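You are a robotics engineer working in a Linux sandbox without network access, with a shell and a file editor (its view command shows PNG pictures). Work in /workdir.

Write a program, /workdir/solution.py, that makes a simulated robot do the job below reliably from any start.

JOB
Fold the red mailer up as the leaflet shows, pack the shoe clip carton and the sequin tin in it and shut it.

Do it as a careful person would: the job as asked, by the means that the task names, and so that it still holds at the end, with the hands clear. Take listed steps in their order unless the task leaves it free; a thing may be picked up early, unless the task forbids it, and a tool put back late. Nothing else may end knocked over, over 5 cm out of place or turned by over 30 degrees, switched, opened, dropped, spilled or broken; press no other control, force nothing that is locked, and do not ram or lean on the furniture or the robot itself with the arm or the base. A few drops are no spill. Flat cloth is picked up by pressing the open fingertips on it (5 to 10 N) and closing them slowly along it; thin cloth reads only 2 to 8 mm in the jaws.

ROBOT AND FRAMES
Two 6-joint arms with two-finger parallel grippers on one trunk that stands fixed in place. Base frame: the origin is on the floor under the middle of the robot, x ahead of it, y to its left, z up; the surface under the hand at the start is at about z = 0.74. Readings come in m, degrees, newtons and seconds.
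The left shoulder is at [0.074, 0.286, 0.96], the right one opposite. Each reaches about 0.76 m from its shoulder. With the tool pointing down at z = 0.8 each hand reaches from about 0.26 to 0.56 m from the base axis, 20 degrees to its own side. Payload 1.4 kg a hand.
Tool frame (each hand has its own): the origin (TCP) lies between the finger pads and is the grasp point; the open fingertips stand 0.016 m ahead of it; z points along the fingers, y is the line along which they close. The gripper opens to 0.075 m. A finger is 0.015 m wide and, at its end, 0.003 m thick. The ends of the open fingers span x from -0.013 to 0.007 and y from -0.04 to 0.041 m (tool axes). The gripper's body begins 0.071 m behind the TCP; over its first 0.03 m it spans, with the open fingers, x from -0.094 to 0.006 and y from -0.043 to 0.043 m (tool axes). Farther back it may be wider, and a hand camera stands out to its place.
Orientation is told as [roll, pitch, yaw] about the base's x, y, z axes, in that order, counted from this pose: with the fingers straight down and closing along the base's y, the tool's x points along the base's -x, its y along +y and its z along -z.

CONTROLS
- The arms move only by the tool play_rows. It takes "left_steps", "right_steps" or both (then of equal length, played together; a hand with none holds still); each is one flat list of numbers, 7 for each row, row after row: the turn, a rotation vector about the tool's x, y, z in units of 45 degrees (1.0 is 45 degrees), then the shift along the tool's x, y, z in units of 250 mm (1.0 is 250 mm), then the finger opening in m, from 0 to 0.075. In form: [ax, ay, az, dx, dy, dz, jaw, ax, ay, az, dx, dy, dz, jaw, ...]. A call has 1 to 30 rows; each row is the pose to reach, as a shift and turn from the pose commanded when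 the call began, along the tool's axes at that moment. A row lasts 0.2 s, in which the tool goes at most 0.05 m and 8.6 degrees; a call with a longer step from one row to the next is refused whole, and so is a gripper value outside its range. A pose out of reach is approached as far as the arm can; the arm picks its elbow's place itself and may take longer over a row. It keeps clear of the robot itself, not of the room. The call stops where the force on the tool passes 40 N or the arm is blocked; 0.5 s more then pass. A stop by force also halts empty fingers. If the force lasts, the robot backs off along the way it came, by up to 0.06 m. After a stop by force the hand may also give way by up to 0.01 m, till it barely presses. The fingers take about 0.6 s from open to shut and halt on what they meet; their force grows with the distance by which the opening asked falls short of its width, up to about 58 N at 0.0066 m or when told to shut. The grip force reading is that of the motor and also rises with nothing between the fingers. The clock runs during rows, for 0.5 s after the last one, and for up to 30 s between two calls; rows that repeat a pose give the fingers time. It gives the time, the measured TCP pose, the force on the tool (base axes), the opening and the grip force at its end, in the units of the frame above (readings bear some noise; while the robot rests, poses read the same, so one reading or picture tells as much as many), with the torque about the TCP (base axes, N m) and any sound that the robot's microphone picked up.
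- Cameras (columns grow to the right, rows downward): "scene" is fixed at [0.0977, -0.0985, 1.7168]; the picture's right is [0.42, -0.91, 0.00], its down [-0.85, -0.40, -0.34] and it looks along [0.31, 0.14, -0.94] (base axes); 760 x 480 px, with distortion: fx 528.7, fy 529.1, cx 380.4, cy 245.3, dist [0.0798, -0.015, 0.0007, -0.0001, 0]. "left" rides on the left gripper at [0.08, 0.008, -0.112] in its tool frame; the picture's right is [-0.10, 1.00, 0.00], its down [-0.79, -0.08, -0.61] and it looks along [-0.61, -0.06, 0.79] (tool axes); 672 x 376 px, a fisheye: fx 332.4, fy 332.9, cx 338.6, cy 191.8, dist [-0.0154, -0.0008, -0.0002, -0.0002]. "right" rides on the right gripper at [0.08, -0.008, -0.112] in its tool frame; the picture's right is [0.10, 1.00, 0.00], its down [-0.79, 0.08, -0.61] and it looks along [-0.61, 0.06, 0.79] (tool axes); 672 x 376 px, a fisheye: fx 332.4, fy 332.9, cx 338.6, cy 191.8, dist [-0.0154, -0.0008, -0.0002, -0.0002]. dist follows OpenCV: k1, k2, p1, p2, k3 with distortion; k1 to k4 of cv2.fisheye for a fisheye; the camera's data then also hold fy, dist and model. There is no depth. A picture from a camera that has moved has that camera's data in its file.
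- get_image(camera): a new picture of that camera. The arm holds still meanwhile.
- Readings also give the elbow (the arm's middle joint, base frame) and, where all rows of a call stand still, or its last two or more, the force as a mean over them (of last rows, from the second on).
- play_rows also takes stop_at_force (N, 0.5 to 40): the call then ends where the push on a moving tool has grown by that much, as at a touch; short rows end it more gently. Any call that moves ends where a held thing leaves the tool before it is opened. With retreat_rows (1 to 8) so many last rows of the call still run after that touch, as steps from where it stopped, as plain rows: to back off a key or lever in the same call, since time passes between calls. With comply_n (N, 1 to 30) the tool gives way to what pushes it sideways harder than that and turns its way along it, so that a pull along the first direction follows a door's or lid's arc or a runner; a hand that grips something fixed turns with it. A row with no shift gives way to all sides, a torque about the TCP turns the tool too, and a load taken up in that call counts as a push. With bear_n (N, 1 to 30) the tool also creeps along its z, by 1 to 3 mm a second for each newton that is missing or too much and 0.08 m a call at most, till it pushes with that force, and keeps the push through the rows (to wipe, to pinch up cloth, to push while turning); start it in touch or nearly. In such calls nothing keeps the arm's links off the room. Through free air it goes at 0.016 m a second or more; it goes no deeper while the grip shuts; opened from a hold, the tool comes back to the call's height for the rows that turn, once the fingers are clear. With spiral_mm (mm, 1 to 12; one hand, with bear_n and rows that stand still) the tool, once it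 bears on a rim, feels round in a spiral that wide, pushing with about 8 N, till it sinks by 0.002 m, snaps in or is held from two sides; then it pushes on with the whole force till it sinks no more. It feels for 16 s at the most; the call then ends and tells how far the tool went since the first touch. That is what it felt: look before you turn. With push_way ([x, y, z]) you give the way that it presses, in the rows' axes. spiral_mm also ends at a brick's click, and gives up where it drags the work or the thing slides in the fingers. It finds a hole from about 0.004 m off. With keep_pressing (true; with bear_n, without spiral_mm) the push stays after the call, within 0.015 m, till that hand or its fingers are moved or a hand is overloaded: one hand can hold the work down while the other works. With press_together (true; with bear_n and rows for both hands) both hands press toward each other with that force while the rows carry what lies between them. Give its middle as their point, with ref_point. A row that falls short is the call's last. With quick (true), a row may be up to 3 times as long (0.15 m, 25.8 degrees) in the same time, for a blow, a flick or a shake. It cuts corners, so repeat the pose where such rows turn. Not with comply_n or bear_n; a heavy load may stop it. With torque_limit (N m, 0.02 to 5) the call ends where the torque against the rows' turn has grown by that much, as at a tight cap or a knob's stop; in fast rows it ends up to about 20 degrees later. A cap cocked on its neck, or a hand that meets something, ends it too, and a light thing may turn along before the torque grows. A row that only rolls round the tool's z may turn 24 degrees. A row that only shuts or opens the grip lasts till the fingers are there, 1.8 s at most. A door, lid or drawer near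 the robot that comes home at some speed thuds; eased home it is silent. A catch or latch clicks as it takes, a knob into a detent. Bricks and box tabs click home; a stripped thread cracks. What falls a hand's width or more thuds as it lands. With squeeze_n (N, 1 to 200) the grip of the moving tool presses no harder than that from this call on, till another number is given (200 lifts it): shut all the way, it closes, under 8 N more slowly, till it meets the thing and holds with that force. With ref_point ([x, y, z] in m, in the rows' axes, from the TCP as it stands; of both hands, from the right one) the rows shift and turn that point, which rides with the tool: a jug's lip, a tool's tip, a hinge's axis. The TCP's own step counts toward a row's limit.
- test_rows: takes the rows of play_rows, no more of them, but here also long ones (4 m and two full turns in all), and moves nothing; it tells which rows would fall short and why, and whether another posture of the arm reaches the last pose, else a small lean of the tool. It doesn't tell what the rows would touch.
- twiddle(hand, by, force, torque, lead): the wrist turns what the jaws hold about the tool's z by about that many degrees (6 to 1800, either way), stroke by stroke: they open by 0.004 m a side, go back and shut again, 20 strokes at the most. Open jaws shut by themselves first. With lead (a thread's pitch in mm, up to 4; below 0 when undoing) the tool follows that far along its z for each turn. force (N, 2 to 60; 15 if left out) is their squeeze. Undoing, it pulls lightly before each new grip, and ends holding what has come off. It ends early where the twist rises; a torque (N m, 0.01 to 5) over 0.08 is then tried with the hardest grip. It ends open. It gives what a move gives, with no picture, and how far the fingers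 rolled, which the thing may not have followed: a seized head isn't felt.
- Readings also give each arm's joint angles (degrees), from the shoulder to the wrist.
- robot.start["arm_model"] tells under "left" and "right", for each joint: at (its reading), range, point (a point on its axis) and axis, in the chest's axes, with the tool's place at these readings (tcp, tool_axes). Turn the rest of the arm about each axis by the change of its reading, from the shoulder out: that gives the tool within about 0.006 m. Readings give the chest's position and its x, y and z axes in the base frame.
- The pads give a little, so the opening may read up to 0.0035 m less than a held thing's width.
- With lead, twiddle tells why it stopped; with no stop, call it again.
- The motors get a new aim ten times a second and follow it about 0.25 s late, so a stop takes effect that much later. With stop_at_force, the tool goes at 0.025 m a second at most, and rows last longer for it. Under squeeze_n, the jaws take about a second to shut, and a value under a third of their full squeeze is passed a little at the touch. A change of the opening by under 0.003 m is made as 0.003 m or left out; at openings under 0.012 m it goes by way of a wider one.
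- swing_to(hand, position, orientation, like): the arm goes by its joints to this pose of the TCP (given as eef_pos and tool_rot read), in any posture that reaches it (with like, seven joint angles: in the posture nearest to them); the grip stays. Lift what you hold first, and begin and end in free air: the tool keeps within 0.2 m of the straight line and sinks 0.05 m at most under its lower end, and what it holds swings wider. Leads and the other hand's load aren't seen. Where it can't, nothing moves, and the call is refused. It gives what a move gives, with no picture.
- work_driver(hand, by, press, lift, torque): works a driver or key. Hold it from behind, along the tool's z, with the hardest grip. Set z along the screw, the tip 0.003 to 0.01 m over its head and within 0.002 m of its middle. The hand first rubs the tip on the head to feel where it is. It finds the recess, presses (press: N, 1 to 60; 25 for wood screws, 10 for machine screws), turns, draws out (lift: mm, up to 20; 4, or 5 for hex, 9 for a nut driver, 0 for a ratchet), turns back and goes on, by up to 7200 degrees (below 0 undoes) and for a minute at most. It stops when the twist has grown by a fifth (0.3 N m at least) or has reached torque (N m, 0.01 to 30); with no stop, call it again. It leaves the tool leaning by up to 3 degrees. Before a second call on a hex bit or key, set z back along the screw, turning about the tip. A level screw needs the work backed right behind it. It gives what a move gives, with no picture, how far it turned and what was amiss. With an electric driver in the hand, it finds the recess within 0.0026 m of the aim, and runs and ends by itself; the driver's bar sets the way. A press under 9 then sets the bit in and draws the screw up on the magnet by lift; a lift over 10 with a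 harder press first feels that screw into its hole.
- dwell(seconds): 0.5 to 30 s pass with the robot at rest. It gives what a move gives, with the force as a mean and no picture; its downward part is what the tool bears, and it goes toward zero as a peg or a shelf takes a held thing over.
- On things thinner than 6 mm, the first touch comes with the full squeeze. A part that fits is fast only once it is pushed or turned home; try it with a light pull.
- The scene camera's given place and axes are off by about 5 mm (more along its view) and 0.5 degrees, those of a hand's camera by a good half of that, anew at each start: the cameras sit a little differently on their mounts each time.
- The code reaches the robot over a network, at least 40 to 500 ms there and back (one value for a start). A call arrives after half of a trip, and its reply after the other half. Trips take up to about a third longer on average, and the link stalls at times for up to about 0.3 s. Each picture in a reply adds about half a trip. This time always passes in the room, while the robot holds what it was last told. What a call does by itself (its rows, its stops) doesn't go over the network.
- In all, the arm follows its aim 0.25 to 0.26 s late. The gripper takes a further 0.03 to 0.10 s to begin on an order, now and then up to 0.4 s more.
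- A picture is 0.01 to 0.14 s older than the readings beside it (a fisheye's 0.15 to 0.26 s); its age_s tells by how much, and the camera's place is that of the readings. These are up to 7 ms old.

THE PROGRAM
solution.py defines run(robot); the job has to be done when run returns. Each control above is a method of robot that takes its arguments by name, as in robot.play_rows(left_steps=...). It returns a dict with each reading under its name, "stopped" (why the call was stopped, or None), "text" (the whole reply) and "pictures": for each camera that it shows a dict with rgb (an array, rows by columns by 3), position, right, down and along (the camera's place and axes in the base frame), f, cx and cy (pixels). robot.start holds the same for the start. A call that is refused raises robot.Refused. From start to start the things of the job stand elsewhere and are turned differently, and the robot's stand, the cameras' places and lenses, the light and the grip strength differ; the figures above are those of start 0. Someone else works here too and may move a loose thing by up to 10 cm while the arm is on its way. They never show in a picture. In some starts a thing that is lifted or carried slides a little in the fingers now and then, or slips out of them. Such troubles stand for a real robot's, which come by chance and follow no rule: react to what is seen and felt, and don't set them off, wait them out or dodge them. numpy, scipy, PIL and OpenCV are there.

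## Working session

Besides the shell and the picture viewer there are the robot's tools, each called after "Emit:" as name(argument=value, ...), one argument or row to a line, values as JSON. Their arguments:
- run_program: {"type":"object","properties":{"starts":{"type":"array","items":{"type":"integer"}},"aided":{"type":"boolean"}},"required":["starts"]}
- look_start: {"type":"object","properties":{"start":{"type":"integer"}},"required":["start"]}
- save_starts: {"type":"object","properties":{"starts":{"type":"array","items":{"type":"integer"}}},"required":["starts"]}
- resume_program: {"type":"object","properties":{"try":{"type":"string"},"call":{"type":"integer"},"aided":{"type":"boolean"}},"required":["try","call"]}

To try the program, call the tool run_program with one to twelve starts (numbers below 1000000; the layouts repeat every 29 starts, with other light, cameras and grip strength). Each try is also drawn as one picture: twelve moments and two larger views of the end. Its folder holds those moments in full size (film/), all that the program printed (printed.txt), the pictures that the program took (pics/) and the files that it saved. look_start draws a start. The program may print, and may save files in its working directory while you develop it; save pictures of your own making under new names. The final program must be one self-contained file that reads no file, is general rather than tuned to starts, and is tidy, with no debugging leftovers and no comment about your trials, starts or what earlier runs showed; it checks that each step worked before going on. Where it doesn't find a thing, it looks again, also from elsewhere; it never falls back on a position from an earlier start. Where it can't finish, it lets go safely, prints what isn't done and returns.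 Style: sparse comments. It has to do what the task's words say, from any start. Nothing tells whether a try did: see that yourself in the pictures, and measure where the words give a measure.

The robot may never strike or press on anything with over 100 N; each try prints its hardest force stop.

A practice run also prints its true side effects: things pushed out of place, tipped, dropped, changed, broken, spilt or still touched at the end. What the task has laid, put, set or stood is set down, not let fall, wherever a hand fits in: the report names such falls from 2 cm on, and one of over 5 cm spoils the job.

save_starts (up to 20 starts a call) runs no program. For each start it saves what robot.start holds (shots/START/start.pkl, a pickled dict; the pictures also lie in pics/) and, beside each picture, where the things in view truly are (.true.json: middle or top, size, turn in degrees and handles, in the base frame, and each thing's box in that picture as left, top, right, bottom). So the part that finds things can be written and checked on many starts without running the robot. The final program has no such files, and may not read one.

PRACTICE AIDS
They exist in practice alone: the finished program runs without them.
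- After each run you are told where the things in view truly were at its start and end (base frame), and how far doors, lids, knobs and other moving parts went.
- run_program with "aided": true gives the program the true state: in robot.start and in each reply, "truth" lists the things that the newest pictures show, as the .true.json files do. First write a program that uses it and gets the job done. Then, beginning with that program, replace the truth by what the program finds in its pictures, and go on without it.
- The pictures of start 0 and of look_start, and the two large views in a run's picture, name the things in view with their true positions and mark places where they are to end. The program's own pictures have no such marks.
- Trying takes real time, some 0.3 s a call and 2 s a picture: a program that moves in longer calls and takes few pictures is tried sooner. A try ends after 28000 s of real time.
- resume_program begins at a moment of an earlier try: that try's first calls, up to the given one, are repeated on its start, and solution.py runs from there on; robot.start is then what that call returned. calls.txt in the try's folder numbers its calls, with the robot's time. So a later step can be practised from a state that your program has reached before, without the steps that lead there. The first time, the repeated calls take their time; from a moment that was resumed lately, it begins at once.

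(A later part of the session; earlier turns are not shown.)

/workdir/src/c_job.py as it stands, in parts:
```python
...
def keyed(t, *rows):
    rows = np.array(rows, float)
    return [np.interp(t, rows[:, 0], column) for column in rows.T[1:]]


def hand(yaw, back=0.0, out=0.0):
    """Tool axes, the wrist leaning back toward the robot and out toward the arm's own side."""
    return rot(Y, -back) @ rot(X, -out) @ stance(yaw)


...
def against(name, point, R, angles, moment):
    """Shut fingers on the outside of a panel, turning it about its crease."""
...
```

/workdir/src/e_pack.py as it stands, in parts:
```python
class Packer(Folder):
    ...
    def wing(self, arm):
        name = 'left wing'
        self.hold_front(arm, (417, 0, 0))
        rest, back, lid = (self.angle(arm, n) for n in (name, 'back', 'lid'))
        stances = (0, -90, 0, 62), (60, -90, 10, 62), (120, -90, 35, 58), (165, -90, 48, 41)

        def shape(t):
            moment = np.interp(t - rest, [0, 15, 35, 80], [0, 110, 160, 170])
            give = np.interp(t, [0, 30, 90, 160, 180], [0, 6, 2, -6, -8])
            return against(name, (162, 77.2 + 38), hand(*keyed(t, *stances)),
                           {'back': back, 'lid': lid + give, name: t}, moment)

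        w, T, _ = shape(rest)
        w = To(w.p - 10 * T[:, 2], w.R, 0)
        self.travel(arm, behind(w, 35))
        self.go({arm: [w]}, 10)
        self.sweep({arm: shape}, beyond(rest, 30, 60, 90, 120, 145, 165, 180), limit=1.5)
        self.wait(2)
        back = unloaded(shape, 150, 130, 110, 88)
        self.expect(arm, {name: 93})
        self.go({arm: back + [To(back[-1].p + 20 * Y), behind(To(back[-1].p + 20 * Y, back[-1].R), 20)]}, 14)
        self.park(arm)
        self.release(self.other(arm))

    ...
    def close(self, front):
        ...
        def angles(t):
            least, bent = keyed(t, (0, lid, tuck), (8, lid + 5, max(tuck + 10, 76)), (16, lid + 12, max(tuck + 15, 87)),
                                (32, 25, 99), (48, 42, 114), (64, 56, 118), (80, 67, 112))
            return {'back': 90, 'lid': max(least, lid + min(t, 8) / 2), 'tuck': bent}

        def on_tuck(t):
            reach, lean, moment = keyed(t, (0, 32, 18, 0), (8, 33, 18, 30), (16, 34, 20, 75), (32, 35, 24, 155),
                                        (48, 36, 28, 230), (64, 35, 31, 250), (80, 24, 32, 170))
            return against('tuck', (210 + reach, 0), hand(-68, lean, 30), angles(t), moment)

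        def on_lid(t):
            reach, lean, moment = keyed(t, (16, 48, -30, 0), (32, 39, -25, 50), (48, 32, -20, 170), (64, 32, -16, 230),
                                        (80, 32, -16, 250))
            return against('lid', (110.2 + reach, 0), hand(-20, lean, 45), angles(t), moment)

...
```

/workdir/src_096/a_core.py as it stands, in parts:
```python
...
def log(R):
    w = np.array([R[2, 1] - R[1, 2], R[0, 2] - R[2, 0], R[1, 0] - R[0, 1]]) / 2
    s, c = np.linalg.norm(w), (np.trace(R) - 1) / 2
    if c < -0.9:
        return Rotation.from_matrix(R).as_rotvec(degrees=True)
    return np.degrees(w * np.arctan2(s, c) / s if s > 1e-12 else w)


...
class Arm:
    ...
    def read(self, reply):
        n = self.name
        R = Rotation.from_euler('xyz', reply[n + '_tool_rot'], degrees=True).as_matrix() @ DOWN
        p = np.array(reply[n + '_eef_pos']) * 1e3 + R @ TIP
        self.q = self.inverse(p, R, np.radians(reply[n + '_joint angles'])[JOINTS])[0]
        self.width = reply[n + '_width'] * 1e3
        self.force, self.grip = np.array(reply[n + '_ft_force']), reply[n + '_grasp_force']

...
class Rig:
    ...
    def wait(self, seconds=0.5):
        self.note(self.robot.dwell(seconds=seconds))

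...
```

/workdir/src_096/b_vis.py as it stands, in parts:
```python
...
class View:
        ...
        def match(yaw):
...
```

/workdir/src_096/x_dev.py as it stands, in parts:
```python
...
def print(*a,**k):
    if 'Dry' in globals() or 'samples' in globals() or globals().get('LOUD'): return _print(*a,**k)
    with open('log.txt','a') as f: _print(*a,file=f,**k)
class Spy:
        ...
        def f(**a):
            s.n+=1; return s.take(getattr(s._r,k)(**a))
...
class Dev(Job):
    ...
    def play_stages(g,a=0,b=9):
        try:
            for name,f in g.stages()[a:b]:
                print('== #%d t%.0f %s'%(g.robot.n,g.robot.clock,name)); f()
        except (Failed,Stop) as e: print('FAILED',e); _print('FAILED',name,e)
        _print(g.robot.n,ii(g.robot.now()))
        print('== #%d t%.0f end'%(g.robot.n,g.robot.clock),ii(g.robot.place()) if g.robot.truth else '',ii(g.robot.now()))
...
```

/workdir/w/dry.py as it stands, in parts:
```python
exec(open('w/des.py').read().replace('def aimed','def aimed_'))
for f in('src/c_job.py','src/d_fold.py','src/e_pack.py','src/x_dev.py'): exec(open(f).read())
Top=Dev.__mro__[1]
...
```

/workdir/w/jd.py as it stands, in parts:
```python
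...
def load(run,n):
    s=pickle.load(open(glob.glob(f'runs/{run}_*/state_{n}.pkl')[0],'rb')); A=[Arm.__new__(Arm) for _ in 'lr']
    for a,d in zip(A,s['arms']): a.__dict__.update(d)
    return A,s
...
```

```bash
cd /workdir && cat > w/closes.py <<'E'
import sys,glob,re,pickle,numpy as np
for run in sys.argv[1:]:
  for d in sorted(glob.glob('runs/%s_*'%run)):
    L=open(d+'/log.txt').read()
    if 'shutting the lid' not in L: continue
    pre,t=L.split('shutting the lid'); n0=int(re.findall(r'== #(\d+)',pre)[-1])
    off=re.findall(r'off(\[.*?\])(.*)\|',pre)[-1]
    s=pickle.load(open(d+'/state_%d.pkl'%n0,'rb'))
    def A(s,n): return s['truth'].get('red mailer '+n,{}).get('now',0)
    o='%s %s%s l%.0f t%.0f w%.0f/%.0f:'%(d[5:].replace('_start','s'),off[0].replace(' ','_').replace('__','_'),off[1].strip(),A(s,'lid'),A(s,'tuck flap'),A(s,'left lid wing'),A(s,'right lid wing'))
    for line in t.split('\n'):
        m=re.match(r'#(\d+) close r\[(.*?)\]e\[(.*?)\].* l\[(.*?)\]e\[(.*?)\]',line)
        if 'inspect' in line: break
        if m and int(m[4].split()[0])<50:
            s=pickle.load(open(d+'/state_%s.pkl'%m[1],'rb'))
            o+=' %.0f/%.0f(%s)'%(A(s,'lid'),A(s,'tuck flap'),m[3].split()[0]+','+m[3].split()[2]+';'+m[5].split()[0]+','+m[5].split()[2])
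    print(o)
E
python w/closes.py 093 096 100
```

```text
093s12 [-5.4_6.3_-0.2]li+13 ri+13 l-8 t61 w96/96: 18/95(-1,-2;-2,0) 23/105(7,3;1,-1) 32/113(5,4;-1,0) 37/123(5,1;0,1) 40/129(10,6;5,0) 48/131(9,6;5,0) 51/131(10,4;6,2) 56/128(8,3;6,3)
093s26 [_0.__2.7_-0.7]lt+5 li+6 rt-6 ri+16 l-5 t56 w98/99: 19/93(1,1;-2,-2) 24/102(5,3;-1,-1) 34/111(5,3;-3,-1) 45/116(1,2;-5,-1) 53/116(2,1;-3,-1) 58/116(4,4;0,-1) 60/116(6,3;2,0) 64/109(5,2;2,1)
093s3 [-0.6_-5.3_-0.2]lfe+4 li+7 rt-6 ri+17 l-8 t60 w96/96: 16/93(1,0;-2,0) 21/103(7,3;1,-1) 29/113(9,6;0,0) 40/121(6,6;-2,-1) 46/127(8,8;-1,0) 48/136(12,9;1,1) 52/134(12,7;3,2) 56/124(8,4;6,2)
093s4 [-3.8_3.3_0.2]lt-6 li+16 rt-6 ri+16 l-8 t60 w99/98: 17/91(0,-1;-2,0) 23/99(5,3;0,0) 30/110(8,5;0,-1) 43/116(3,2;-3,-2) 52/116(0,0;-3,-3) 58/116(1,1;-1,-3) 61/116(5,2;2,1)
093s5 [-1.2_-0.8_-0.4]li+10 rbe+5 ri+14 l-7 t59 w98/99: 18/92(-1,-1;-3,1) 21/101(7,4;1,-1) 31/111(6,5;0,-1) 41/116(3,4;-3,0) 52/116(-1,-1;-4,-2) 58/116(4,0;2,-2) 62/111(6,1;4,2)
093s8 [-3.3_1.9_-0.5]li+14 rt-4 ri+14 l-7 t58 w98/100: 17/95(1,-1;-2,-1) 23/103(5,2;-1,-1) 32/110(5,4;-2,0) 42/116(2,4;-3,-1) 54/116(-2,-1;-4,-4) 58/116(5,2;3,-2) 59/116(7,2;4,0) 63/111(7,2;5,1)
096s10 [-3.5_2.1_0.4]lt-4 li+16 rt-6 ri+15 l-6 t58 w98/99: 17/94(1,0;-1,0) 22/104(6,2;0,-1) 31/112(6,4;0,-1) 45/116(0,1;-4,-1) 53/116(-1,-1;-3,-2) 58/116(3,2;2,-1) 60/116(5,1;4,1) 64/111(4,0;5,2)
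096s11 [-1.8_2.4_-0.6]li+15 rt-7 ri+16 l-7 t59 w99/98: 18/91(0,0;-2,0) 24/99(5,4;-1,0) 33/111(6,4;-2,-1) 46/116(2,2;-4,-3) 52/116(3,2;-2,-2) 59/116(4,2;0,-2) 64/107(5,1;3,1)
096s13 [-0.3_5.1_0.1]li+5 rt-4 ri+15 l-6 t59 w97/98: 18/94(1,0;-1,-1) 23/102(5,3;0,0) 33/109(4,4;-2,-1) 43/116(2,4;-2,-2) 54/116(2,-2;-1,-3) 59/116(2,1;0,-2) 61/116(4,0;1,-1) 64/110(4,0;3,1)
096s14 [1.8_2.6_0.3]rt-7 ri+9 l-6 t60 w96/99: 17/91(2,1;-2,1) 22/100(6,4;-1,-1) 31/111(7,5;-2,-1) 40/116(4,6;-2,-2) 53/116(3,-1;0,-3) 58/116(3,2;1,-3) 61/112(6,3;4,2)
096s15 [_1.1_-3._-0.8]rt-5 ri+16 l-4 t58 w97/98: 16/94(3,0;0,-1) 21/100(6,3;0,0) 29/110(7,4;0,-1) 39/116(5,5;-1,0) 52/116(-1,-2;-3,-3) 57/116(1,1;-1,-2) 59/115(5,3;3,3)
096s17 [_0.9_-5.__0.3]li+11 ri+5 l-6 t60 w98/98: 17/92(3,2;-1,0) 23/102(7,4;1,-1) 32/113(8,6;0,0) 44/116(2,5;-4,1) 56/116(3,-1;-1,-2) 61/116(3,1;0,-2) 65/108(4,0;3,1)
096s6 [-3.7_10.3_0._]li+11 l-6 t59 w99/97: 18/93(1,0;-2,-1) 24/101(5,2;0,-1) 34/108(3,2;-2,0) 45/116(2,2;-3,-2) 53/116(0,0;-3,-3) 59/116(3,2;0,-2) 60/116(5,1;2,-1) 62/114(6,2;3,1)
096s9 [_3.2_-5.4_-0.5]lt+5 li+5 rt-5 ri+16 l-6 t59 w98/99: 17/91(3,2;0,0) 23/102(6,3;1,0) 30/113(9,6;1,1) 42/116(4,6;-2,0) 56/116(-3,-4;-6,-3) 58/116(5,3;1,0) 65/110(6,4;5,-1)
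100s18 [-1.2_-4.9_-0.4]ri+14 l-5 t59 w98/99: 16/94(3,0;0,1) 22/101(6,2;1,0) 30/110(7,4;1,0) 45/116(1,-1;-2,-3) 52/116(0,-1;-2,-3) 57/116(0,2;-2,-2) 59/116(2,1;0,0) 60/116(4,1;2,1)
100s19 [-5.7_3.9_0.6]ri+14 l-12 t64 w96/96: 16/94(-1,-3;-1,-1) 23/102(6,2;-1,0) 32/110(4,3;-2,-1) 35/120(5,5;2,-2) 13/141(11,4;-4,-14) 7/148(17,10;-8,-15) 0/141(30,21;-13,-19) 4/125(35,28;-15,-18)
100s20 [-1.6_0.__0.7]li+10 ri+13 l-12 t63 w96/96: 14/93(-1,-2;-1,1) 21/99(5,2;1,0) 30/109(6,3;0,1) 36/117(7,6;1,0) 46/123(7,4;1,-2) 55/124(3,1;1,-3) 57/123(5,1;3,-2) 59/119(6,2;4,1)
100s22 [_3.9_2.2_-0.4]li+7 ri+7 l-8 t60 w96/96: 16/93(0,-1;-2,-1) 22/102(6,2;-1,0) 29/112(8,5;-1,-1) 36/119(6,6;0,-2) 32/130(10,6;4,-3) 7/149(16,10;-13,-21) 6/148(20,13;-10,-19) 1/147(26,20;-11,-18)
100s23 [-2.2_3.1_0.1]lo+4 li+5 ri+14 l-7 t60 w93/98: 17/92(1,1;-3,0) 23/102(7,4;-1,0) 32/113(7,5;-2,-1) 43/116(3,5;-3,-2) 52/116(7,2;0,-1) 58/116(6,4;1,-1) 60/112(6,2;2,0) 63/106(5,1;3,1)
100s24 [-0.7_6.5_-0.6]li+14 rt-7 ri+17 l-13 t65 w96/96: 14/96(-1,-3;-1,-1) 22/104(6,1;1,-1) 31/110(5,2;-1,0) 40/118(4,3;-1,-2) 48/122(4,3;0,-2) 57/124(2,1;0,-3) 59/124(4,0;1,-2) 60/121(5,1;3,1)
100s25 [-2.3_-0.7_0.3]rt-5 ri+15 l-4 t59 w96/98: 18/93(2,1;-1,-3) 22/103(8,5;0,-1) 31/113(8,7;-1,-1) 46/116(0,3;-4,-3) 54/116(1,1;-3,-2) 58/116(8,4;2,1) 60/116(10,4;4,2) 71/104(5,1;2,-2)
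100s27 [-3.__3.4_-0.5]rt-4 ri+15 l-5 t58 w98/98: 17/96(3,0;-1,1) 23/105(6,2;0,0) 35/111(2,0;-2,-1) 46/116(0,-1;-5,-1) 53/116(-2,-1;-5,-2) 58/116(2,2;0,-1) 60/116(5,2;3,0) 64/111(4,1;3,1)
100s28 [_1.4_-4.8_-0.2]ri+15 l-2 t57 w98/99: 18/95(2,0;-1,-1) 23/102(5,2;-1,0) 33/112(5,3;-2,0) 43/116(2,3;-3,-1) 52/116(0,1;-2,-2) 57/116(5,3;2,0) 59/116(7,3;3,2) 62/116(8,4;5,3)
```

```bash
cd /workdir && cat > w/tucks.py <<'E'
import sys,glob,re,pickle,numpy as np
for run in sys.argv[1:]:
  for d in sorted(glob.glob('runs/%s_*'%run)):
    L=open(d+'/log.txt').read()
    if 'shutting the lid' not in L: continue
    def A(s,n): return s['truth'].get('red mailer '+n,{}).get('now',0)
    o=d[5:].replace('_start','s')+':'
    for m in re.finditer(r'#(\d+) tuck l\[(.*?)\]e\[(.*?)\]',L):
        s=pickle.load(open(d+'/state_%s.pkl'%m[1],'rb'))
        if A(s,'tuck flap')>50: o+=' %.0f/%.0f w%.1f/%.1f'%(A(s,'lid'),A(s,'tuck flap'),A(s,'left lid wing'),A(s,'right lid wing'))+';'
    print(o[:210])
E
python w/tucks.py 093 096 100; sed -n '/bending the wings/,/shutting/p' runs/100_start19/log.txt | cut -c1-120 | tail -32
```

```text
093s12: -11/67 w97.8/97.6; -25/95 w97.8/97.6; -41/122 w96.5/96.5; -10/73 w96.5/96.5; 2/60 w96.5/96.5; -8/61 w96.5/96.5;
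093s26: -8/62 w98.0/98.7; -21/90 w98.0/98.7; -35/116 w98.0/98.7; -9/70 w98.0/98.7; 4/55 w98.0/98.7; -4/56 w97.9/98.7;
093s3: -10/66 w97.1/97.4; -23/92 w97.1/97.4; -37/119 w96.5/96.5; -10/71 w96.5/96.5; 1/59 w96.5/96.5; -7/60 w96.5/96.5;
093s4: -12/68 w98.9/98.3; -27/96 w98.9/98.3; -37/116 w98.9/98.3; -10/72 w98.9/98.3; 1/59 w98.9/98.3; -8/60 w98.9/98.3;
093s5: -11/67 w97.9/98.8; -25/94 w97.9/98.8; -35/116 w97.9/98.8; -10/72 w97.9/98.8; 2/59 w97.8/98.8; -7/59 w97.8/98.8;
093s8: -12/68 w98.4/99.6; -26/95 w98.4/99.6; -36/116 w98.3/99.6; -10/72 w98.3/99.6; 2/58 w98.3/99.6; -7/58 w98.3/99.6;
096s10: -11/67 w98.3/98.9; -26/95 w98.3/98.9; -36/116 w98.3/98.9; -10/72 w98.3/98.9; 3/58 w98.3/98.9; -5/58 w98.3/98.9;
096s11: -11/66 w99.3/98.3; -26/94 w99.3/98.3; -37/116 w99.3/98.3; -10/72 w99.3/98.3; 2/58 w99.3/98.3; -7/59 w99.3/98.3;
096s13: -10/67 w97.0/98.3; -24/94 w97.0/98.3; -36/116 w97.0/98.3; -9/72 w97.0/98.3; 3/59 w97.0/98.3; -6/59 w97.0/98.3;
096s14: -12/70 w95.5/98.7; -25/95 w95.5/98.7; -34/116 w95.5/98.7; -9/73 w95.5/98.7; 3/59 w95.5/98.7; -6/60 w95.5/98.7;
096s15: -10/66 w97.4/98.2; -23/93 w97.4/98.2; -34/116 w97.4/98.2; -8/71 w97.4/98.2; 4/57 w97.4/98.2; -4/58 w97.4/98.2;
096s17: -13/70 w98.4/98.2; -27/96 w98.4/98.2; -34/116 w98.4/98.2; -9/72 w98.4/98.2; 2/58 w98.4/98.2; -6/60 w98.4/98.2;
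096s6: -12/67 w99.3/96.9; -24/93 w99.3/96.9; -36/116 w99.3/96.9; -10/72 w99.3/96.9; 2/58 w99.3/96.9; -6/59 w99.3/96.9;
096s9: -12/68 w98.5/98.6; -26/95 w98.5/98.6; -36/116 w98.5/98.6; -9/72 w98.5/98.6; 3/58 w98.5/98.6; -5/59 w98.5/98.6;
100s18: -11/68 w98.0/98.9; -25/95 w98.0/98.9; -35/116 w98.0/98.9; -9/72 w98.0/98.9; 3/58 w98.0/98.9; -5/59 w98.0/98.9;
100s19: -13/70 w97.6/97.9; -26/96 w97.6/97.8; -43/124 w96.5/96.5; -13/76 w96.5/96.5; -2/63 w96.5/96.5; -11/64 w96.5/96.5;
100s20: -12/69 w97.7/97.6; -27/97 w97.7/97.6; -43/123 w96.2/96.2; -14/76 w96.2/96.2; -2/63 w96.2/96.2; -12/63 w96.2/96.2;
100s22: -9/64 w97.4/97.6; -22/92 w97.4/97.6; -40/121 w96.5/96.5; -10/72 w96.5/96.5; 2/59 w96.5/96.5; -7/60 w96.5/96.5;
100s23: -11/68 w93.1/98.0; -25/95 w93.1/98.0; -35/116 w93.1/98.0; -9/72 w93.0/98.0; 2/60 w93.0/98.0; -6/60 w93.0/98.0;
100s24: -13/69 w96.9/97.6; -28/97 w96.9/97.6; -46/125 w96.4/96.5; -14/76 w96.4/96.5; -2/63 w96.4/96.5; -12/65 w96.4/96.5;
100s25: -10/66 w96.3/98.3; -25/95 w96.3/98.3; -35/116 w96.3/98.3; -8/71 w96.3/98.3; 5/57 w96.3/98.3; -4/59 w96.3/98.3;
100s27: -11/69 w97.8/98.0; -25/95 w97.8/98.0; -35/116 w97.7/98.0; -9/72 w97.7/98.0; 3/58 w97.7/98.0; -5/58 w97.7/97.9;
100s28: -10/67 w98.2/99.2; -24/94 w98.2/99.2; -35/116 w98.2/99.2; -8/71 w98.2/99.2; 6/56 w98.2/99.2; -2/57 w98.2/99.2;
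#628 park r[-28 265 135]e[0 0 -1] | lid8 rw7 
#629 release l[-52 75 73]e[4 -1 4] | lt85 
#634 inspect see0.95 t2  off[-5.   2.8  0.2] ri+15 |  
#636 grip_front l[-51 38 46]e[2 -1 2] | lid10 lw101 box[430 0 -1 0] 
#639 grip_front l[-51 38 46]e[-1 1 -2] w13.2 | lw98 
#640 wait | li95 box[427 1 1 0] 
#642 carry l[-52 38 47]e[-2 4 -5] w2.8 |  box[421 1 0 0] 
#645 hold_front see0.93 t0  off[-4.2  3.   0.3] ri+15 |  
#648 wing r[24 112 106]e[-6 -1 -1] | lid16 rw28 
#649 wing r[10 100 104]e[-3 -4 3] | rw59 
#650 wing r[4 81 104]e[-5 -5 -1] | lid8 rw100 
#651 wing r[10 62 107]e[4 -2 6] | ba90 lid4 rw126 
#652 wing r[23 48 110]e[4 -1 6] | lid2 rw147 
#653 wing r[35 42 111]e[3 2 4] | rw162 
#654 wing r[44 39 112]e[4 3 3] | ba87 lid-3 rw172 
#656 wing r[1 120 113]e[5 0 1] | ba89 lid2 rw98 
#663 inspect see0.92 t2  off[-5.6  3.   0.9] ri+15 |  
#670 wait |  box[426 0 1 0] 
#672 carry r[-52 38 47]e[-1 1 1] w2.8 |  box[445 -4 0 0] 
#675 hold_front see0.94 t0  off[-5.6  4.   0.7] ri+15 |  
#681 tuck l[48 9 184]e[0 0 4] w2.2 | tu2 
#683 tuck l[43 9 182]e[1 1 2] w2.2 | tu21 
#684 tuck l[50 9 178]e[3 1 0] w2.2 | ba87 lid-5 tu46 
#685 tuck l[62 9 170]e[3 1 1] w2.2 | lid-13 tu70 
#686 tuck l[84 9 155]e[1 -1 0] w2.2 | ba84 lid-26 tu96 
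#687 tuck l[103 9 133]e[1 -1 -2] w2.2 | lid-43 tu124 
#689 tuck l[46 9 169]e[1 -1 -2] w2.2 | ba90 lid-13 tu76 
#690 tuck l[22 9 170]e[1 -1 0] w2.2 | lid-2 tu63 
#691 tuck l[32 109 184]e[3 0 5] | lid-11 
#693 carry r[-52 37 47]e[0 -1 1] w2.8 | fr90 box[419 -2 24 0] 
#700 inspect see0.85 t1  off[-5.7  3.9  0.6] ri+14 |  
== #700 t1314 shutting the lid
```

```bash
cd /workdir && grep -n "== " runs/100_start19/log.txt runs/100_start22/log.txt | grep -E "bending|shutting"; python - <<'E'
def sub(f,a,b):
    t=open(f).read(); assert t.count(a)==1,(f,a,t.count(a)); open(f,'w').write(t.replace(a,b))
e='src/e_pack.py'
sub(e,"""165, 180), limit=1.5)
        self.wait(2)""","""165, 180), limit=1.5)
        self.wait(WING_WAIT)""")
sub(e,"""            least, bent = keyed(t, (0, lid, tuck), (8, lid + 5, max(tuck + 10, 76)), (16, lid + 12, max(tuck + 15, 87)),
                                (32, 25, 99), (48, 42, 114), (64, 56, 118), (80, 67, 112))""","""            least, bent = keyed(t, (0, lid, tuck), (8, lid + 5, max(tuck + 10, 76)), (16, lid + 12, max(tuck + 15, 87)),
                                *PLAN)""")
sub(e,"""            reach, lean, moment = keyed(t, (0, 32, 18, 0), (8, 33, 18, 30), (16, 34, 20, 75), (32, 35, 24, 155),
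                                        (48, 36, 28, 230), (64, 35, 31, 250), (80, 24, 32, 170))""","""            reach, lean, moment = keyed(t, (0, 32, 18, 0), (8, 33, 18, 30), (16, 34, 20, 75), *FRONT)""")
sub(e,"""            reach, lean, moment = keyed(t, (16, 48, -30, 0), (32, 39, -25, 50), (48, 32, -20, 170), (64, 32, -16, 230),
                                        (80, 32, -16, 250))
            return against('lid', (110.2 + reach, 0), hand(-20, lean, 45), angles(t), moment)""","""            reach, lean, moment, lead = keyed(t, *REAR)
            return against('lid', (110.2 + reach, 0), hand(-20, lean, 45), {'back': 90, 'lid': angles(t)['lid'] + lead}, moment)""")
t=open(e).read()
open(e,'w').write("""
WING_WAIT=2
PLAN=(32, 25, 99), (48, 42, 114), (64, 56, 118), (80, 67, 112)
FRONT=(32, 35, 24, 155), (48, 36, 28, 230), (64, 35, 31, 250), (80, 24, 32, 170)
REAR=(16, 48, -30, 0, 0), (32, 39, -25, 50, 0), (48, 32, -20, 170, 0), (64, 32, -16, 230, 0), (80, 32, -16, 250, 0)
"""+t)
E
cat > w/e57.py <<'E'
WING_WAIT=12
def run(robot):
    Dev.fix=False
    g=Dev(robot); g.play_stages(5)
E
N=$(grep "bending the wings" runs/100_start19/log.txt | grep -oE "#[0-9]+" | tr -d '#'); echo $N; ./mk w/e57.py 100_start19 $N
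```

```text
runs/100_start19/log.txt:208:== #577 t1079 bending the wings and the tuck flap
runs/100_start19/log.txt:262:== #700 t1314 shutting the lid
runs/100_start22/log.txt:213:== #593 t1098 bending the wings and the tuck flap
runs/100_start22/log.txt:272:== #734 t1375 shutting the lid
577
```

Emit:
resume_program(
  try="100_start19",
  call=577,
  aided=true,
)

```text
start 19: the program ran to its end; ended at 1389 s after 149 calls; force stops 0; side effects: none; picture: runs/101_start19/film.png
truly, at the start (base frame, m): red mailer middle [0.432, -0.006, 0.741], turned -106.0 degrees; shoe clip carton middle [0.393, -0.347, 0.748], turned 107.0 degrees; red mailer inside top [0.436, -0.007, 0.743], turned -106.0 degrees; sequin tin middle [0.396, 0.259, 0.748], turned -75.0 degrees; red mailer right front ear middle [0.326, -0.088, 0.741], turned to -0.0 degrees (shut 90.0, open 0.0); red mailer left front ear middle [0.385, 0.119, 0.741], turned to -0.0 degrees (shut 90.0, open 0.0); red mailer right wall top middle [0.39, -0.151, 0.741], turned to -0.0 degrees (shut 90.0, open 0.0); red mailer right inner wall middle [0.381, -0.182, 0.741], turned to -0.0 degrees (shut 90.0, open 0.0); red mailer right outer wall middle [0.399, -0.12, 0.741], turned to -0.0 degrees (shut 90.0, open 0.0); red mailer front wall middle [0.354, 0.016, 0.741], turned to 0.0 degrees (shut 90.0, open 0.0); red mailer left outer wall middle [0.465, 0.107, 0.741], turned to -0.0 degrees (shut 90.0, open 0.0); red mailer left wall top middle [0.474, 0.139, 0.741], turned to -0.0 degrees (shut 90.0, open 0.0); red mailer right back ear middle [0.479, -0.132, 0.741], turned to 0.0 degrees (shut 90.0, open 0.0); red mailer left inner wall middle [0.483, 0.169, 0.741],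 turned to -0.0 degrees (shut 90.0, open 0.0); red mailer back wall middle [0.51, -0.029, 0.741], turned to -0.0 degrees (shut 90.0, open 0.0); red mailer left back ear middle [0.538, 0.075, 0.741], turned to 0.0 degrees (shut 90.0, open 0.0)
truly, at the end (base frame, m): red mailer left wall top middle [0.374, 0.074, 0.801], turned to 84.3 degrees (shut 90.0, open 0.0); red mailer right wall top middle [0.447, -0.08, 0.801], turned to 90.0 degrees (shut 90.0, open 0.0); red mailer left outer wall middle [0.373, 0.077, 0.771], turned to 89.6 degrees (shut 90.0, open 0.0); red mailer right outer wall middle [0.448, -0.083, 0.771], turned to 89.5 degrees (shut 90.0, open 0.0); red mailer left inner wall middle [0.376, 0.07, 0.773], turned to 95.0 degrees (shut 90.0, open 0.0); red mailer right inner wall middle [0.445, -0.077, 0.772], turned to 89.3 degrees (shut 90.0, open 0.0); red mailer front wall middle [0.364, -0.026, 0.771], turned to 89.2 degrees (shut 90.0, open 0.0); red mailer tuck flap middle [0.366, -0.024, 0.77], turned to 88.2 degrees (shut 90.0, open 0.0); red mailer back wall middle [0.457, 0.018, 0.771], turned to 91.3 degrees (shut 90.0, open 0.0); red mailer lid middle [0.411, -0.003, 0.798], turned to 91.4 degrees (shut 90.0, open 0.0); napkin middle [0.64, 0.561, 0.756], its own corners [[0.776, 0.56, 0.741], [0.677, 0.52, 0.742], [0.55, 0.622, 0.741], [0.656, 0.683, 0.741]], 31% lying open
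truly, parts that move: red mailer right front ear turns from 90 (shut) to 0 (open) degrees: -0 at the start, -23.2 to 154.8 on the way, 89.4 at the end; red mailer left front ear turns from 90 (shut) to 0 (open) degrees: -0 at the start, -19.5 to 156.8 on the way, 89.4 at the end; red mailer right wall top turns from 90 (shut) to 0 (open) degrees: -0 at the start, -0.9 to 98.2 on the way, 90 at the end; red mailer right inner wall turns from 90 (shut) to 0 (open) degrees: -0 at the start, -0.1 to 108.6 on the way, 89.3 at the end; red mailer right outer wall turns from 90 (shut) to 0 (open) degrees: -0 at the start, -0.2 to 90.4 on the way, 89.5 at the end; red mailer front wall turns from 90 (shut) to 0 (open) degrees: 0 at the start, 0 to 144.5 on the way, 89.2 at the end; red mailer left outer wall turns from 90 (shut) to 0 (open) degrees: -0 at the start, -0.3 to 93.1 on the way, 89.6 at the end; red mailer left wall top turns from 90 (shut) to 0 (open) degrees: -0 at the start, -0 to 86.6 on the way, 84.3 at the end
726 [89 91 91 88 89 89 90 84 95 103 89 89 90 90 89 103]
```

```bash
cd /workdir; python w/tucks.py 101; python w/closes.py 101; grep -E " wing | wait " runs/101_start19/log.txt | cut -c1-100 | head -24; ls -la --time-style=full-iso runs/101_start19 | head -5
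```

```text
101s19: -10/66 w103.2/103.2; -23/93 w103.2/103.2; -34/116 w103.1/103.2; -9/72 w103.1/103.2; 2/58 w103.1/103.2; -6/59 w103.1/103.2;
101s19 [-5.6_3.3_0.6]ri+14 l-6 t59 w103/103: 18/88(1,1;-3,0) 23/100(6,4;-1,-1) 30/112(8,6;-1,0) 40/116(2,3;-1,-1) 51/116(-1,-3;-2,-3) 55/116(2,1;2,-1) 58/116(8,3;6,3)
#592 wing l[35 113 111]e[-9 -3 -1] | ba91 lw28 box[424 -4 0 2] 
#593 wing l[21 101 111]e[-4 -3 -1] | lw54 
#594 wing l[15 81 112]e[0 -4 4] | lw94 
#595 wing l[21 61 114]e[1 -5 7] | lid-3 lw125 box[424 -4 0 0] 
#596 wing l[34 48 114]e[4 -2 7] | lid-6 lw145 
#597 wing l[46 42 113]e[-2 6 -7] | lw152 
#598 wing l[55 39 112]e[-1 3 -4] | lid-8 lw172 
#599 wait | ba87 
#600 wing l[11 120 121]e[1 -1 -1] | ba89 lw103 
#611 wait |  box[426 -4 0 0] 
#619 wing r[36 113 111]e[-8 -1 -1] | fr91 ba91 lid9 rw19 box[425 -4 0 2] 
#620 wing r[21 101 111]e[7 -2 5] | lid11 rw17 
#621 wing r[16 81 112]e[11 5 7] | lid18 rw19 
#622 wing r[22 61 114]e[16 8 10] | lid22 rw11 box[425 -3 0 0] 
#623 wing r[35 48 114]e[28 20 16] | fr90 lid18 rw8 box[432 2 5 0] 
#624 wing r[47 42 113]e[30 28 22] | lid14 box[435 5 7 0] 
#625 wing r[56 39 112]e[33 27 25] | lid8 
#627 wing r[12 120 121]e[10 1 4] | lid16 rw16 box[427 0 1 1] 
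#648 wing r[24 112 106]e[-7 -1 -1] | lid16 rw28 box[424 -2 0 2] 
#649 wing r[10 100 104]e[0 -2 2] | rw52 
#650 wing r[5 81 103]e[5 2 1] | lid10 rw89 
#651 wing r[10 62 107]e[0 -5 6] | lid5 rw128 box[424 -2 0 0] 
#652 wing r[23 48 110]e[3 0 4] | ba89 lid2 rw146 
#653 wing r[35 42 111]e[1 2 0] | rw162 
total 10008
drwxr-xr-x   4 agent agent    4096 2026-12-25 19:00:53.186043044 +0000 .
drwxr-xr-x 150 agent agent    4096 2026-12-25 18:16:03.389929593 +0000 ..
-rw-r--r--   1 agent agent   15781 1970-01-01 00:00:00.000000000 +0000 calls.txt
drwxr-xr-x   2 agent agent    4096 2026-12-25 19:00:53.126043041 +0000 film
```

```bash
cd /workdir && cat > w/e57.py <<'E'
WING_WAIT=2
PLAN = (32, 25, 97), (48, 42, 109), (64, 56, 117), (80, 67, 112)
FRONT = (32, 35, 24, 125), (48, 35, 28, 180), (64, 35, 31, 235), (80, 26, 32, 170)
REAR = (16, 48, -30, 0, 0), (32, 39, -25, 80, 3), (48, 32, -20, 210, 4), (64, 32, -16, 270, 4), (80, 32, -16, 280, 3)
def run(robot):
    Dev.fix=False
    g=Dev(robot); g.play_stages(5)
E
./mk w/e57.py 100_start19 577; cat > w/d48.py <<'E'
import glob,re,collections,numpy as np
D=collections.defaultdict(list)
for d in sorted(glob.glob('runs/096_*')+glob.glob('runs/100_*')+glob.glob('runs/093_*')):
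    if d[5:] in('100_start19','100_start22','093_start9'): continue
    for line in open(d+'/log.txt'):
        m=re.match(r'#(\d+) (\w+) [lr]\[',line)
        if m:
            for e in re.findall(r'e\[(.*?)\]',line): D[m[2]].append((round(np.linalg.norm([float(x) for x in e.split()])),d[6:8]+'s'+d[14:]+'#'+m[1]))
for k in 'drag lift_front lift_back ear raise_side stand_side roll_side wing tuck close'.split():
    print(k,len(D[k]),' '.join('%d:%s'%x for x in sorted(D[k])[::-1][:7]))
E
python w/d48.py
```

```text
drag 434 20:93s8#55 20:93s8#54 18:93s8#53 17:93s5#81 17:00s23#72 17:00s23#71 16:96s14#68
lift_front 144 47:96s14#123 19:93s26#120 18:93s3#135 18:00s24#155 18:00s20#135 17:00s25#137 15:00s20#134
lift_back 113 16:00s20#172 14:93s8#139 13:96s17#197 13:96s10#177 13:00s27#139 12:96s15#151 11:96s11#155
ear 507 20:96s15#291 13:96s13#317 13:00s27#276 12:96s15#330 12:93s5#276 11:96s15#290 11:93s4#266
raise_side 218 10:96s17#375 8:00s25#458 7:96s14#441 7:93s5#466 7:00s23#446 6:96s9#386 6:96s15#485
stand_side 15 11:93s3#385 9:93s3#384 8:93s8#492 7:93s8#554 7:93s3#383 7:93s26#406 6:93s26#405
roll_side 421 14:93s8#560 14:93s8#559 12:93s8#529 12:93s8#528 12:93s8#464 11:93s8#498 11:93s8#497
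wing 570 55:96s15#688 55:96s15#687 52:93s12#651 52:93s12#650 52:00s18#706 51:93s12#596 51:93s12#595
tuck 183 14:93s8#720 12:93s4#664 9:00s27#676 8:96s10#696 8:00s20#728 7:96s17#761 7:96s11#694
close 443 15:93s3#760 14:93s3#761 14:93s26#808 13:96s9#789 13:93s5#745 13:93s12#740 12:96s15#780
```

Emit:
resume_program(
  try="100_start19",
  call=577,
  aided=true,
)

```text
start 19: the program ran to its end; ended at 1411 s after 174 calls; force stops 0; side effects: none; picture: runs/102_start19/film.png
truly, at the start (base frame, m): red mailer middle [0.432, -0.006, 0.741], turned -106.0 degrees; shoe clip carton middle [0.393, -0.347, 0.748], turned 107.0 degrees; red mailer inside top [0.436, -0.007, 0.743], turned -106.0 degrees; sequin tin middle [0.396, 0.259, 0.748], turned -75.0 degrees; red mailer right front ear middle [0.326, -0.088, 0.741], turned to -0.0 degrees (shut 90.0, open 0.0); red mailer left front ear middle [0.385, 0.119, 0.741], turned to -0.0 degrees (shut 90.0, open 0.0); red mailer right wall top middle [0.39, -0.151, 0.741], turned to -0.0 degrees (shut 90.0, open 0.0); red mailer right inner wall middle [0.381, -0.182, 0.741], turned to -0.0 degrees (shut 90.0, open 0.0); red mailer right outer wall middle [0.399, -0.12, 0.741], turned to -0.0 degrees (shut 90.0, open 0.0); red mailer front wall middle [0.354, 0.016, 0.741], turned to 0.0 degrees (shut 90.0, open 0.0); red mailer left outer wall middle [0.465, 0.107, 0.741], turned to -0.0 degrees (shut 90.0, open 0.0); red mailer left wall top middle [0.474, 0.139, 0.741], turned to -0.0 degrees (shut 90.0, open 0.0); red mailer right back ear middle [0.479, -0.132, 0.741], turned to 0.0 degrees (shut 90.0, open 0.0); red mailer left inner wall middle [0.483, 0.169, 0.741], turned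 to -0.0 degrees (shut 90.0, open 0.0); red mailer back wall middle [0.51, -0.029, 0.741], turned to -0.0 degrees (shut 90.0, open 0.0); red mailer left back ear middle [0.538, 0.075, 0.741], turned to 0.0 degrees (shut 90.0, open 0.0)
truly, at the end (base frame, m): red mailer left wall top middle [0.38, 0.074, 0.801], turned to 84.3 degrees (shut 90.0, open 0.0); red mailer right wall top middle [0.448, -0.082, 0.801], turned to 90.1 degrees (shut 90.0, open 0.0); red mailer left outer wall middle [0.379, 0.077, 0.771], turned to 89.6 degrees (shut 90.0, open 0.0); red mailer right outer wall middle [0.45, -0.085, 0.771], turned to 89.5 degrees (shut 90.0, open 0.0); red mailer left inner wall middle [0.381, 0.071, 0.773], turned to 95.0 degrees (shut 90.0, open 0.0); red mailer right inner wall middle [0.447, -0.078, 0.772], turned to 89.2 degrees (shut 90.0, open 0.0); red mailer front wall middle [0.367, -0.025, 0.771], turned to 89.2 degrees (shut 90.0, open 0.0); red mailer tuck flap middle [0.369, -0.023, 0.77], turned to 88.1 degrees (shut 90.0, open 0.0); red mailer lid middle [0.415, -0.004, 0.798], turned to 91.5 degrees (shut 90.0, open 0.0); red mailer back wall middle [0.461, 0.017, 0.771], turned to 91.2 degrees (shut 90.0, open 0.0); napkin middle [0.64, 0.561, 0.756], its own corners [[0.776, 0.56, 0.741], [0.677, 0.52, 0.742], [0.55, 0.622, 0.741], [0.656, 0.683, 0.741]], 31% lying open
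truly, parts that move: red mailer right front ear turns from 90 (shut) to 0 (open) degrees: -0 at the start, -0 to 89.4 on the way, 89.4 at the end; red mailer left front ear turns from 90 (shut) to 0 (open) degrees: -0 at the start, -0 to -0 on the way, -0 at the end; red mailer right wall top turns from 90 (shut) to 0 (open) degrees: -0 at the start, -0 to 90.9 on the way, 90.1 at the end; red mailer right inner wall turns from 90 (shut) to 0 (open) degrees: -0 at the start, -0 to 89.2 on the way, 89.2 at the end; red mailer right outer wall turns from 90 (shut) to 0 (open) degrees: -0 at the start, -0 to 89.5 on the way, 89.5 at the end; red mailer front wall turns from 90 (shut) to 0 (open) degrees: 0 at the start, 0 to 91.3 on the way, 89.2 at the end; red mailer left outer wall turns from 90 (shut) to 0 (open) degrees: -0 at the start, -0 to 89.6 on the way, 89.6 at the end; red mailer left wall top turns from 90 (shut) to 0 (open) degrees: -0 at the start, -0 to 85 on the way, 84.3 at the end
751 [89 91 92 88 89 89 90 84 95 96 89 89 90 90 89 98]
```

```bash
cd /workdir; python w/tucks.py 102; python w/closes.py 102; sed -n '/shutting the lid/,$p' runs/102_start19/log.txt | cut -c1-120 | head -30
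```

```text
102s19: -10/66 w95.7/98.2; -22/92 w95.7/98.2; -34/116 w95.7/98.2; -9/73 w95.7/98.2; 2/59 w95.7/98.2; -6/60 w95.7/98.2;
102s19 [-6.1_4.__0.3]ri+14 l-6 t60 w96/98: 18/91(-1,-1;-2,0) 24/98(3,1;1,-1) 34/104(1,1;1,-2) 44/111(0,0;-1,-1) 52/116(0,-1;-1,-1) 59/116(-3,-1;0,-2) 61/116(1,0;2,0) 65/116(3,-1;3,2)
== #725 t1365 shutting the lid
#729 close r[35 0 183]e[0 2 1] | tu62 
#730 close r[19 0 173]e[1 0 2] | lid-1 tu72 
#731 close r[3 0 161]e[-2 0 -2] | lid10 tu87 
#733 close r[-11 0 149]e[-1 1 -1] l[45 0 104]e[-2 0 0] | lid18 tu91 
#734 close r[-23 0 136]e[3 0 1] l[39 0 98]e[1 0 -1] | lid24 tu98 
#735 close r[-31 0 121]e[1 1 1] l[35 0 92]e[1 0 -2] | lid34 tu104 
#736 close r[-36 0 106]e[0 1 0] l[33 0 87]e[-1 0 -1] | lid44 tu111 lw96 
#737 close r[-39 0 94]e[0 2 -1] l[30 0 84]e[-1 0 -1] | lid52 tu116 
#738 close r[-39 0 82]e[-3 2 -1] l[27 0 81]e[0 0 -2] | lid59 
#739 close r[-42 0 78]e[1 1 0] l[25 0 79]e[2 1 0] | lid61 
#740 close r[-45 0 73]e[3 1 -1] l[23 0 76]e[3 1 2] | lid65 
#741 close r[-32 12 112]e[0 0 0] | fr89 lid86 tu94 box[414 -4 24 0] 
#742 close r[-32 12 80]e[-10 2 -8] |  
#744 close r[-34 12 63]e[-8 2 -3] | lid92 tu88 
#751 inspect see0.89 t1  off[-5.   4.3  0.2] tu-4 ri+14 |  
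== #751 t1410 end [414 -4 24] [89 91 92 88 89 89 90 84 95 96 89 89 90 90 89 98]
```

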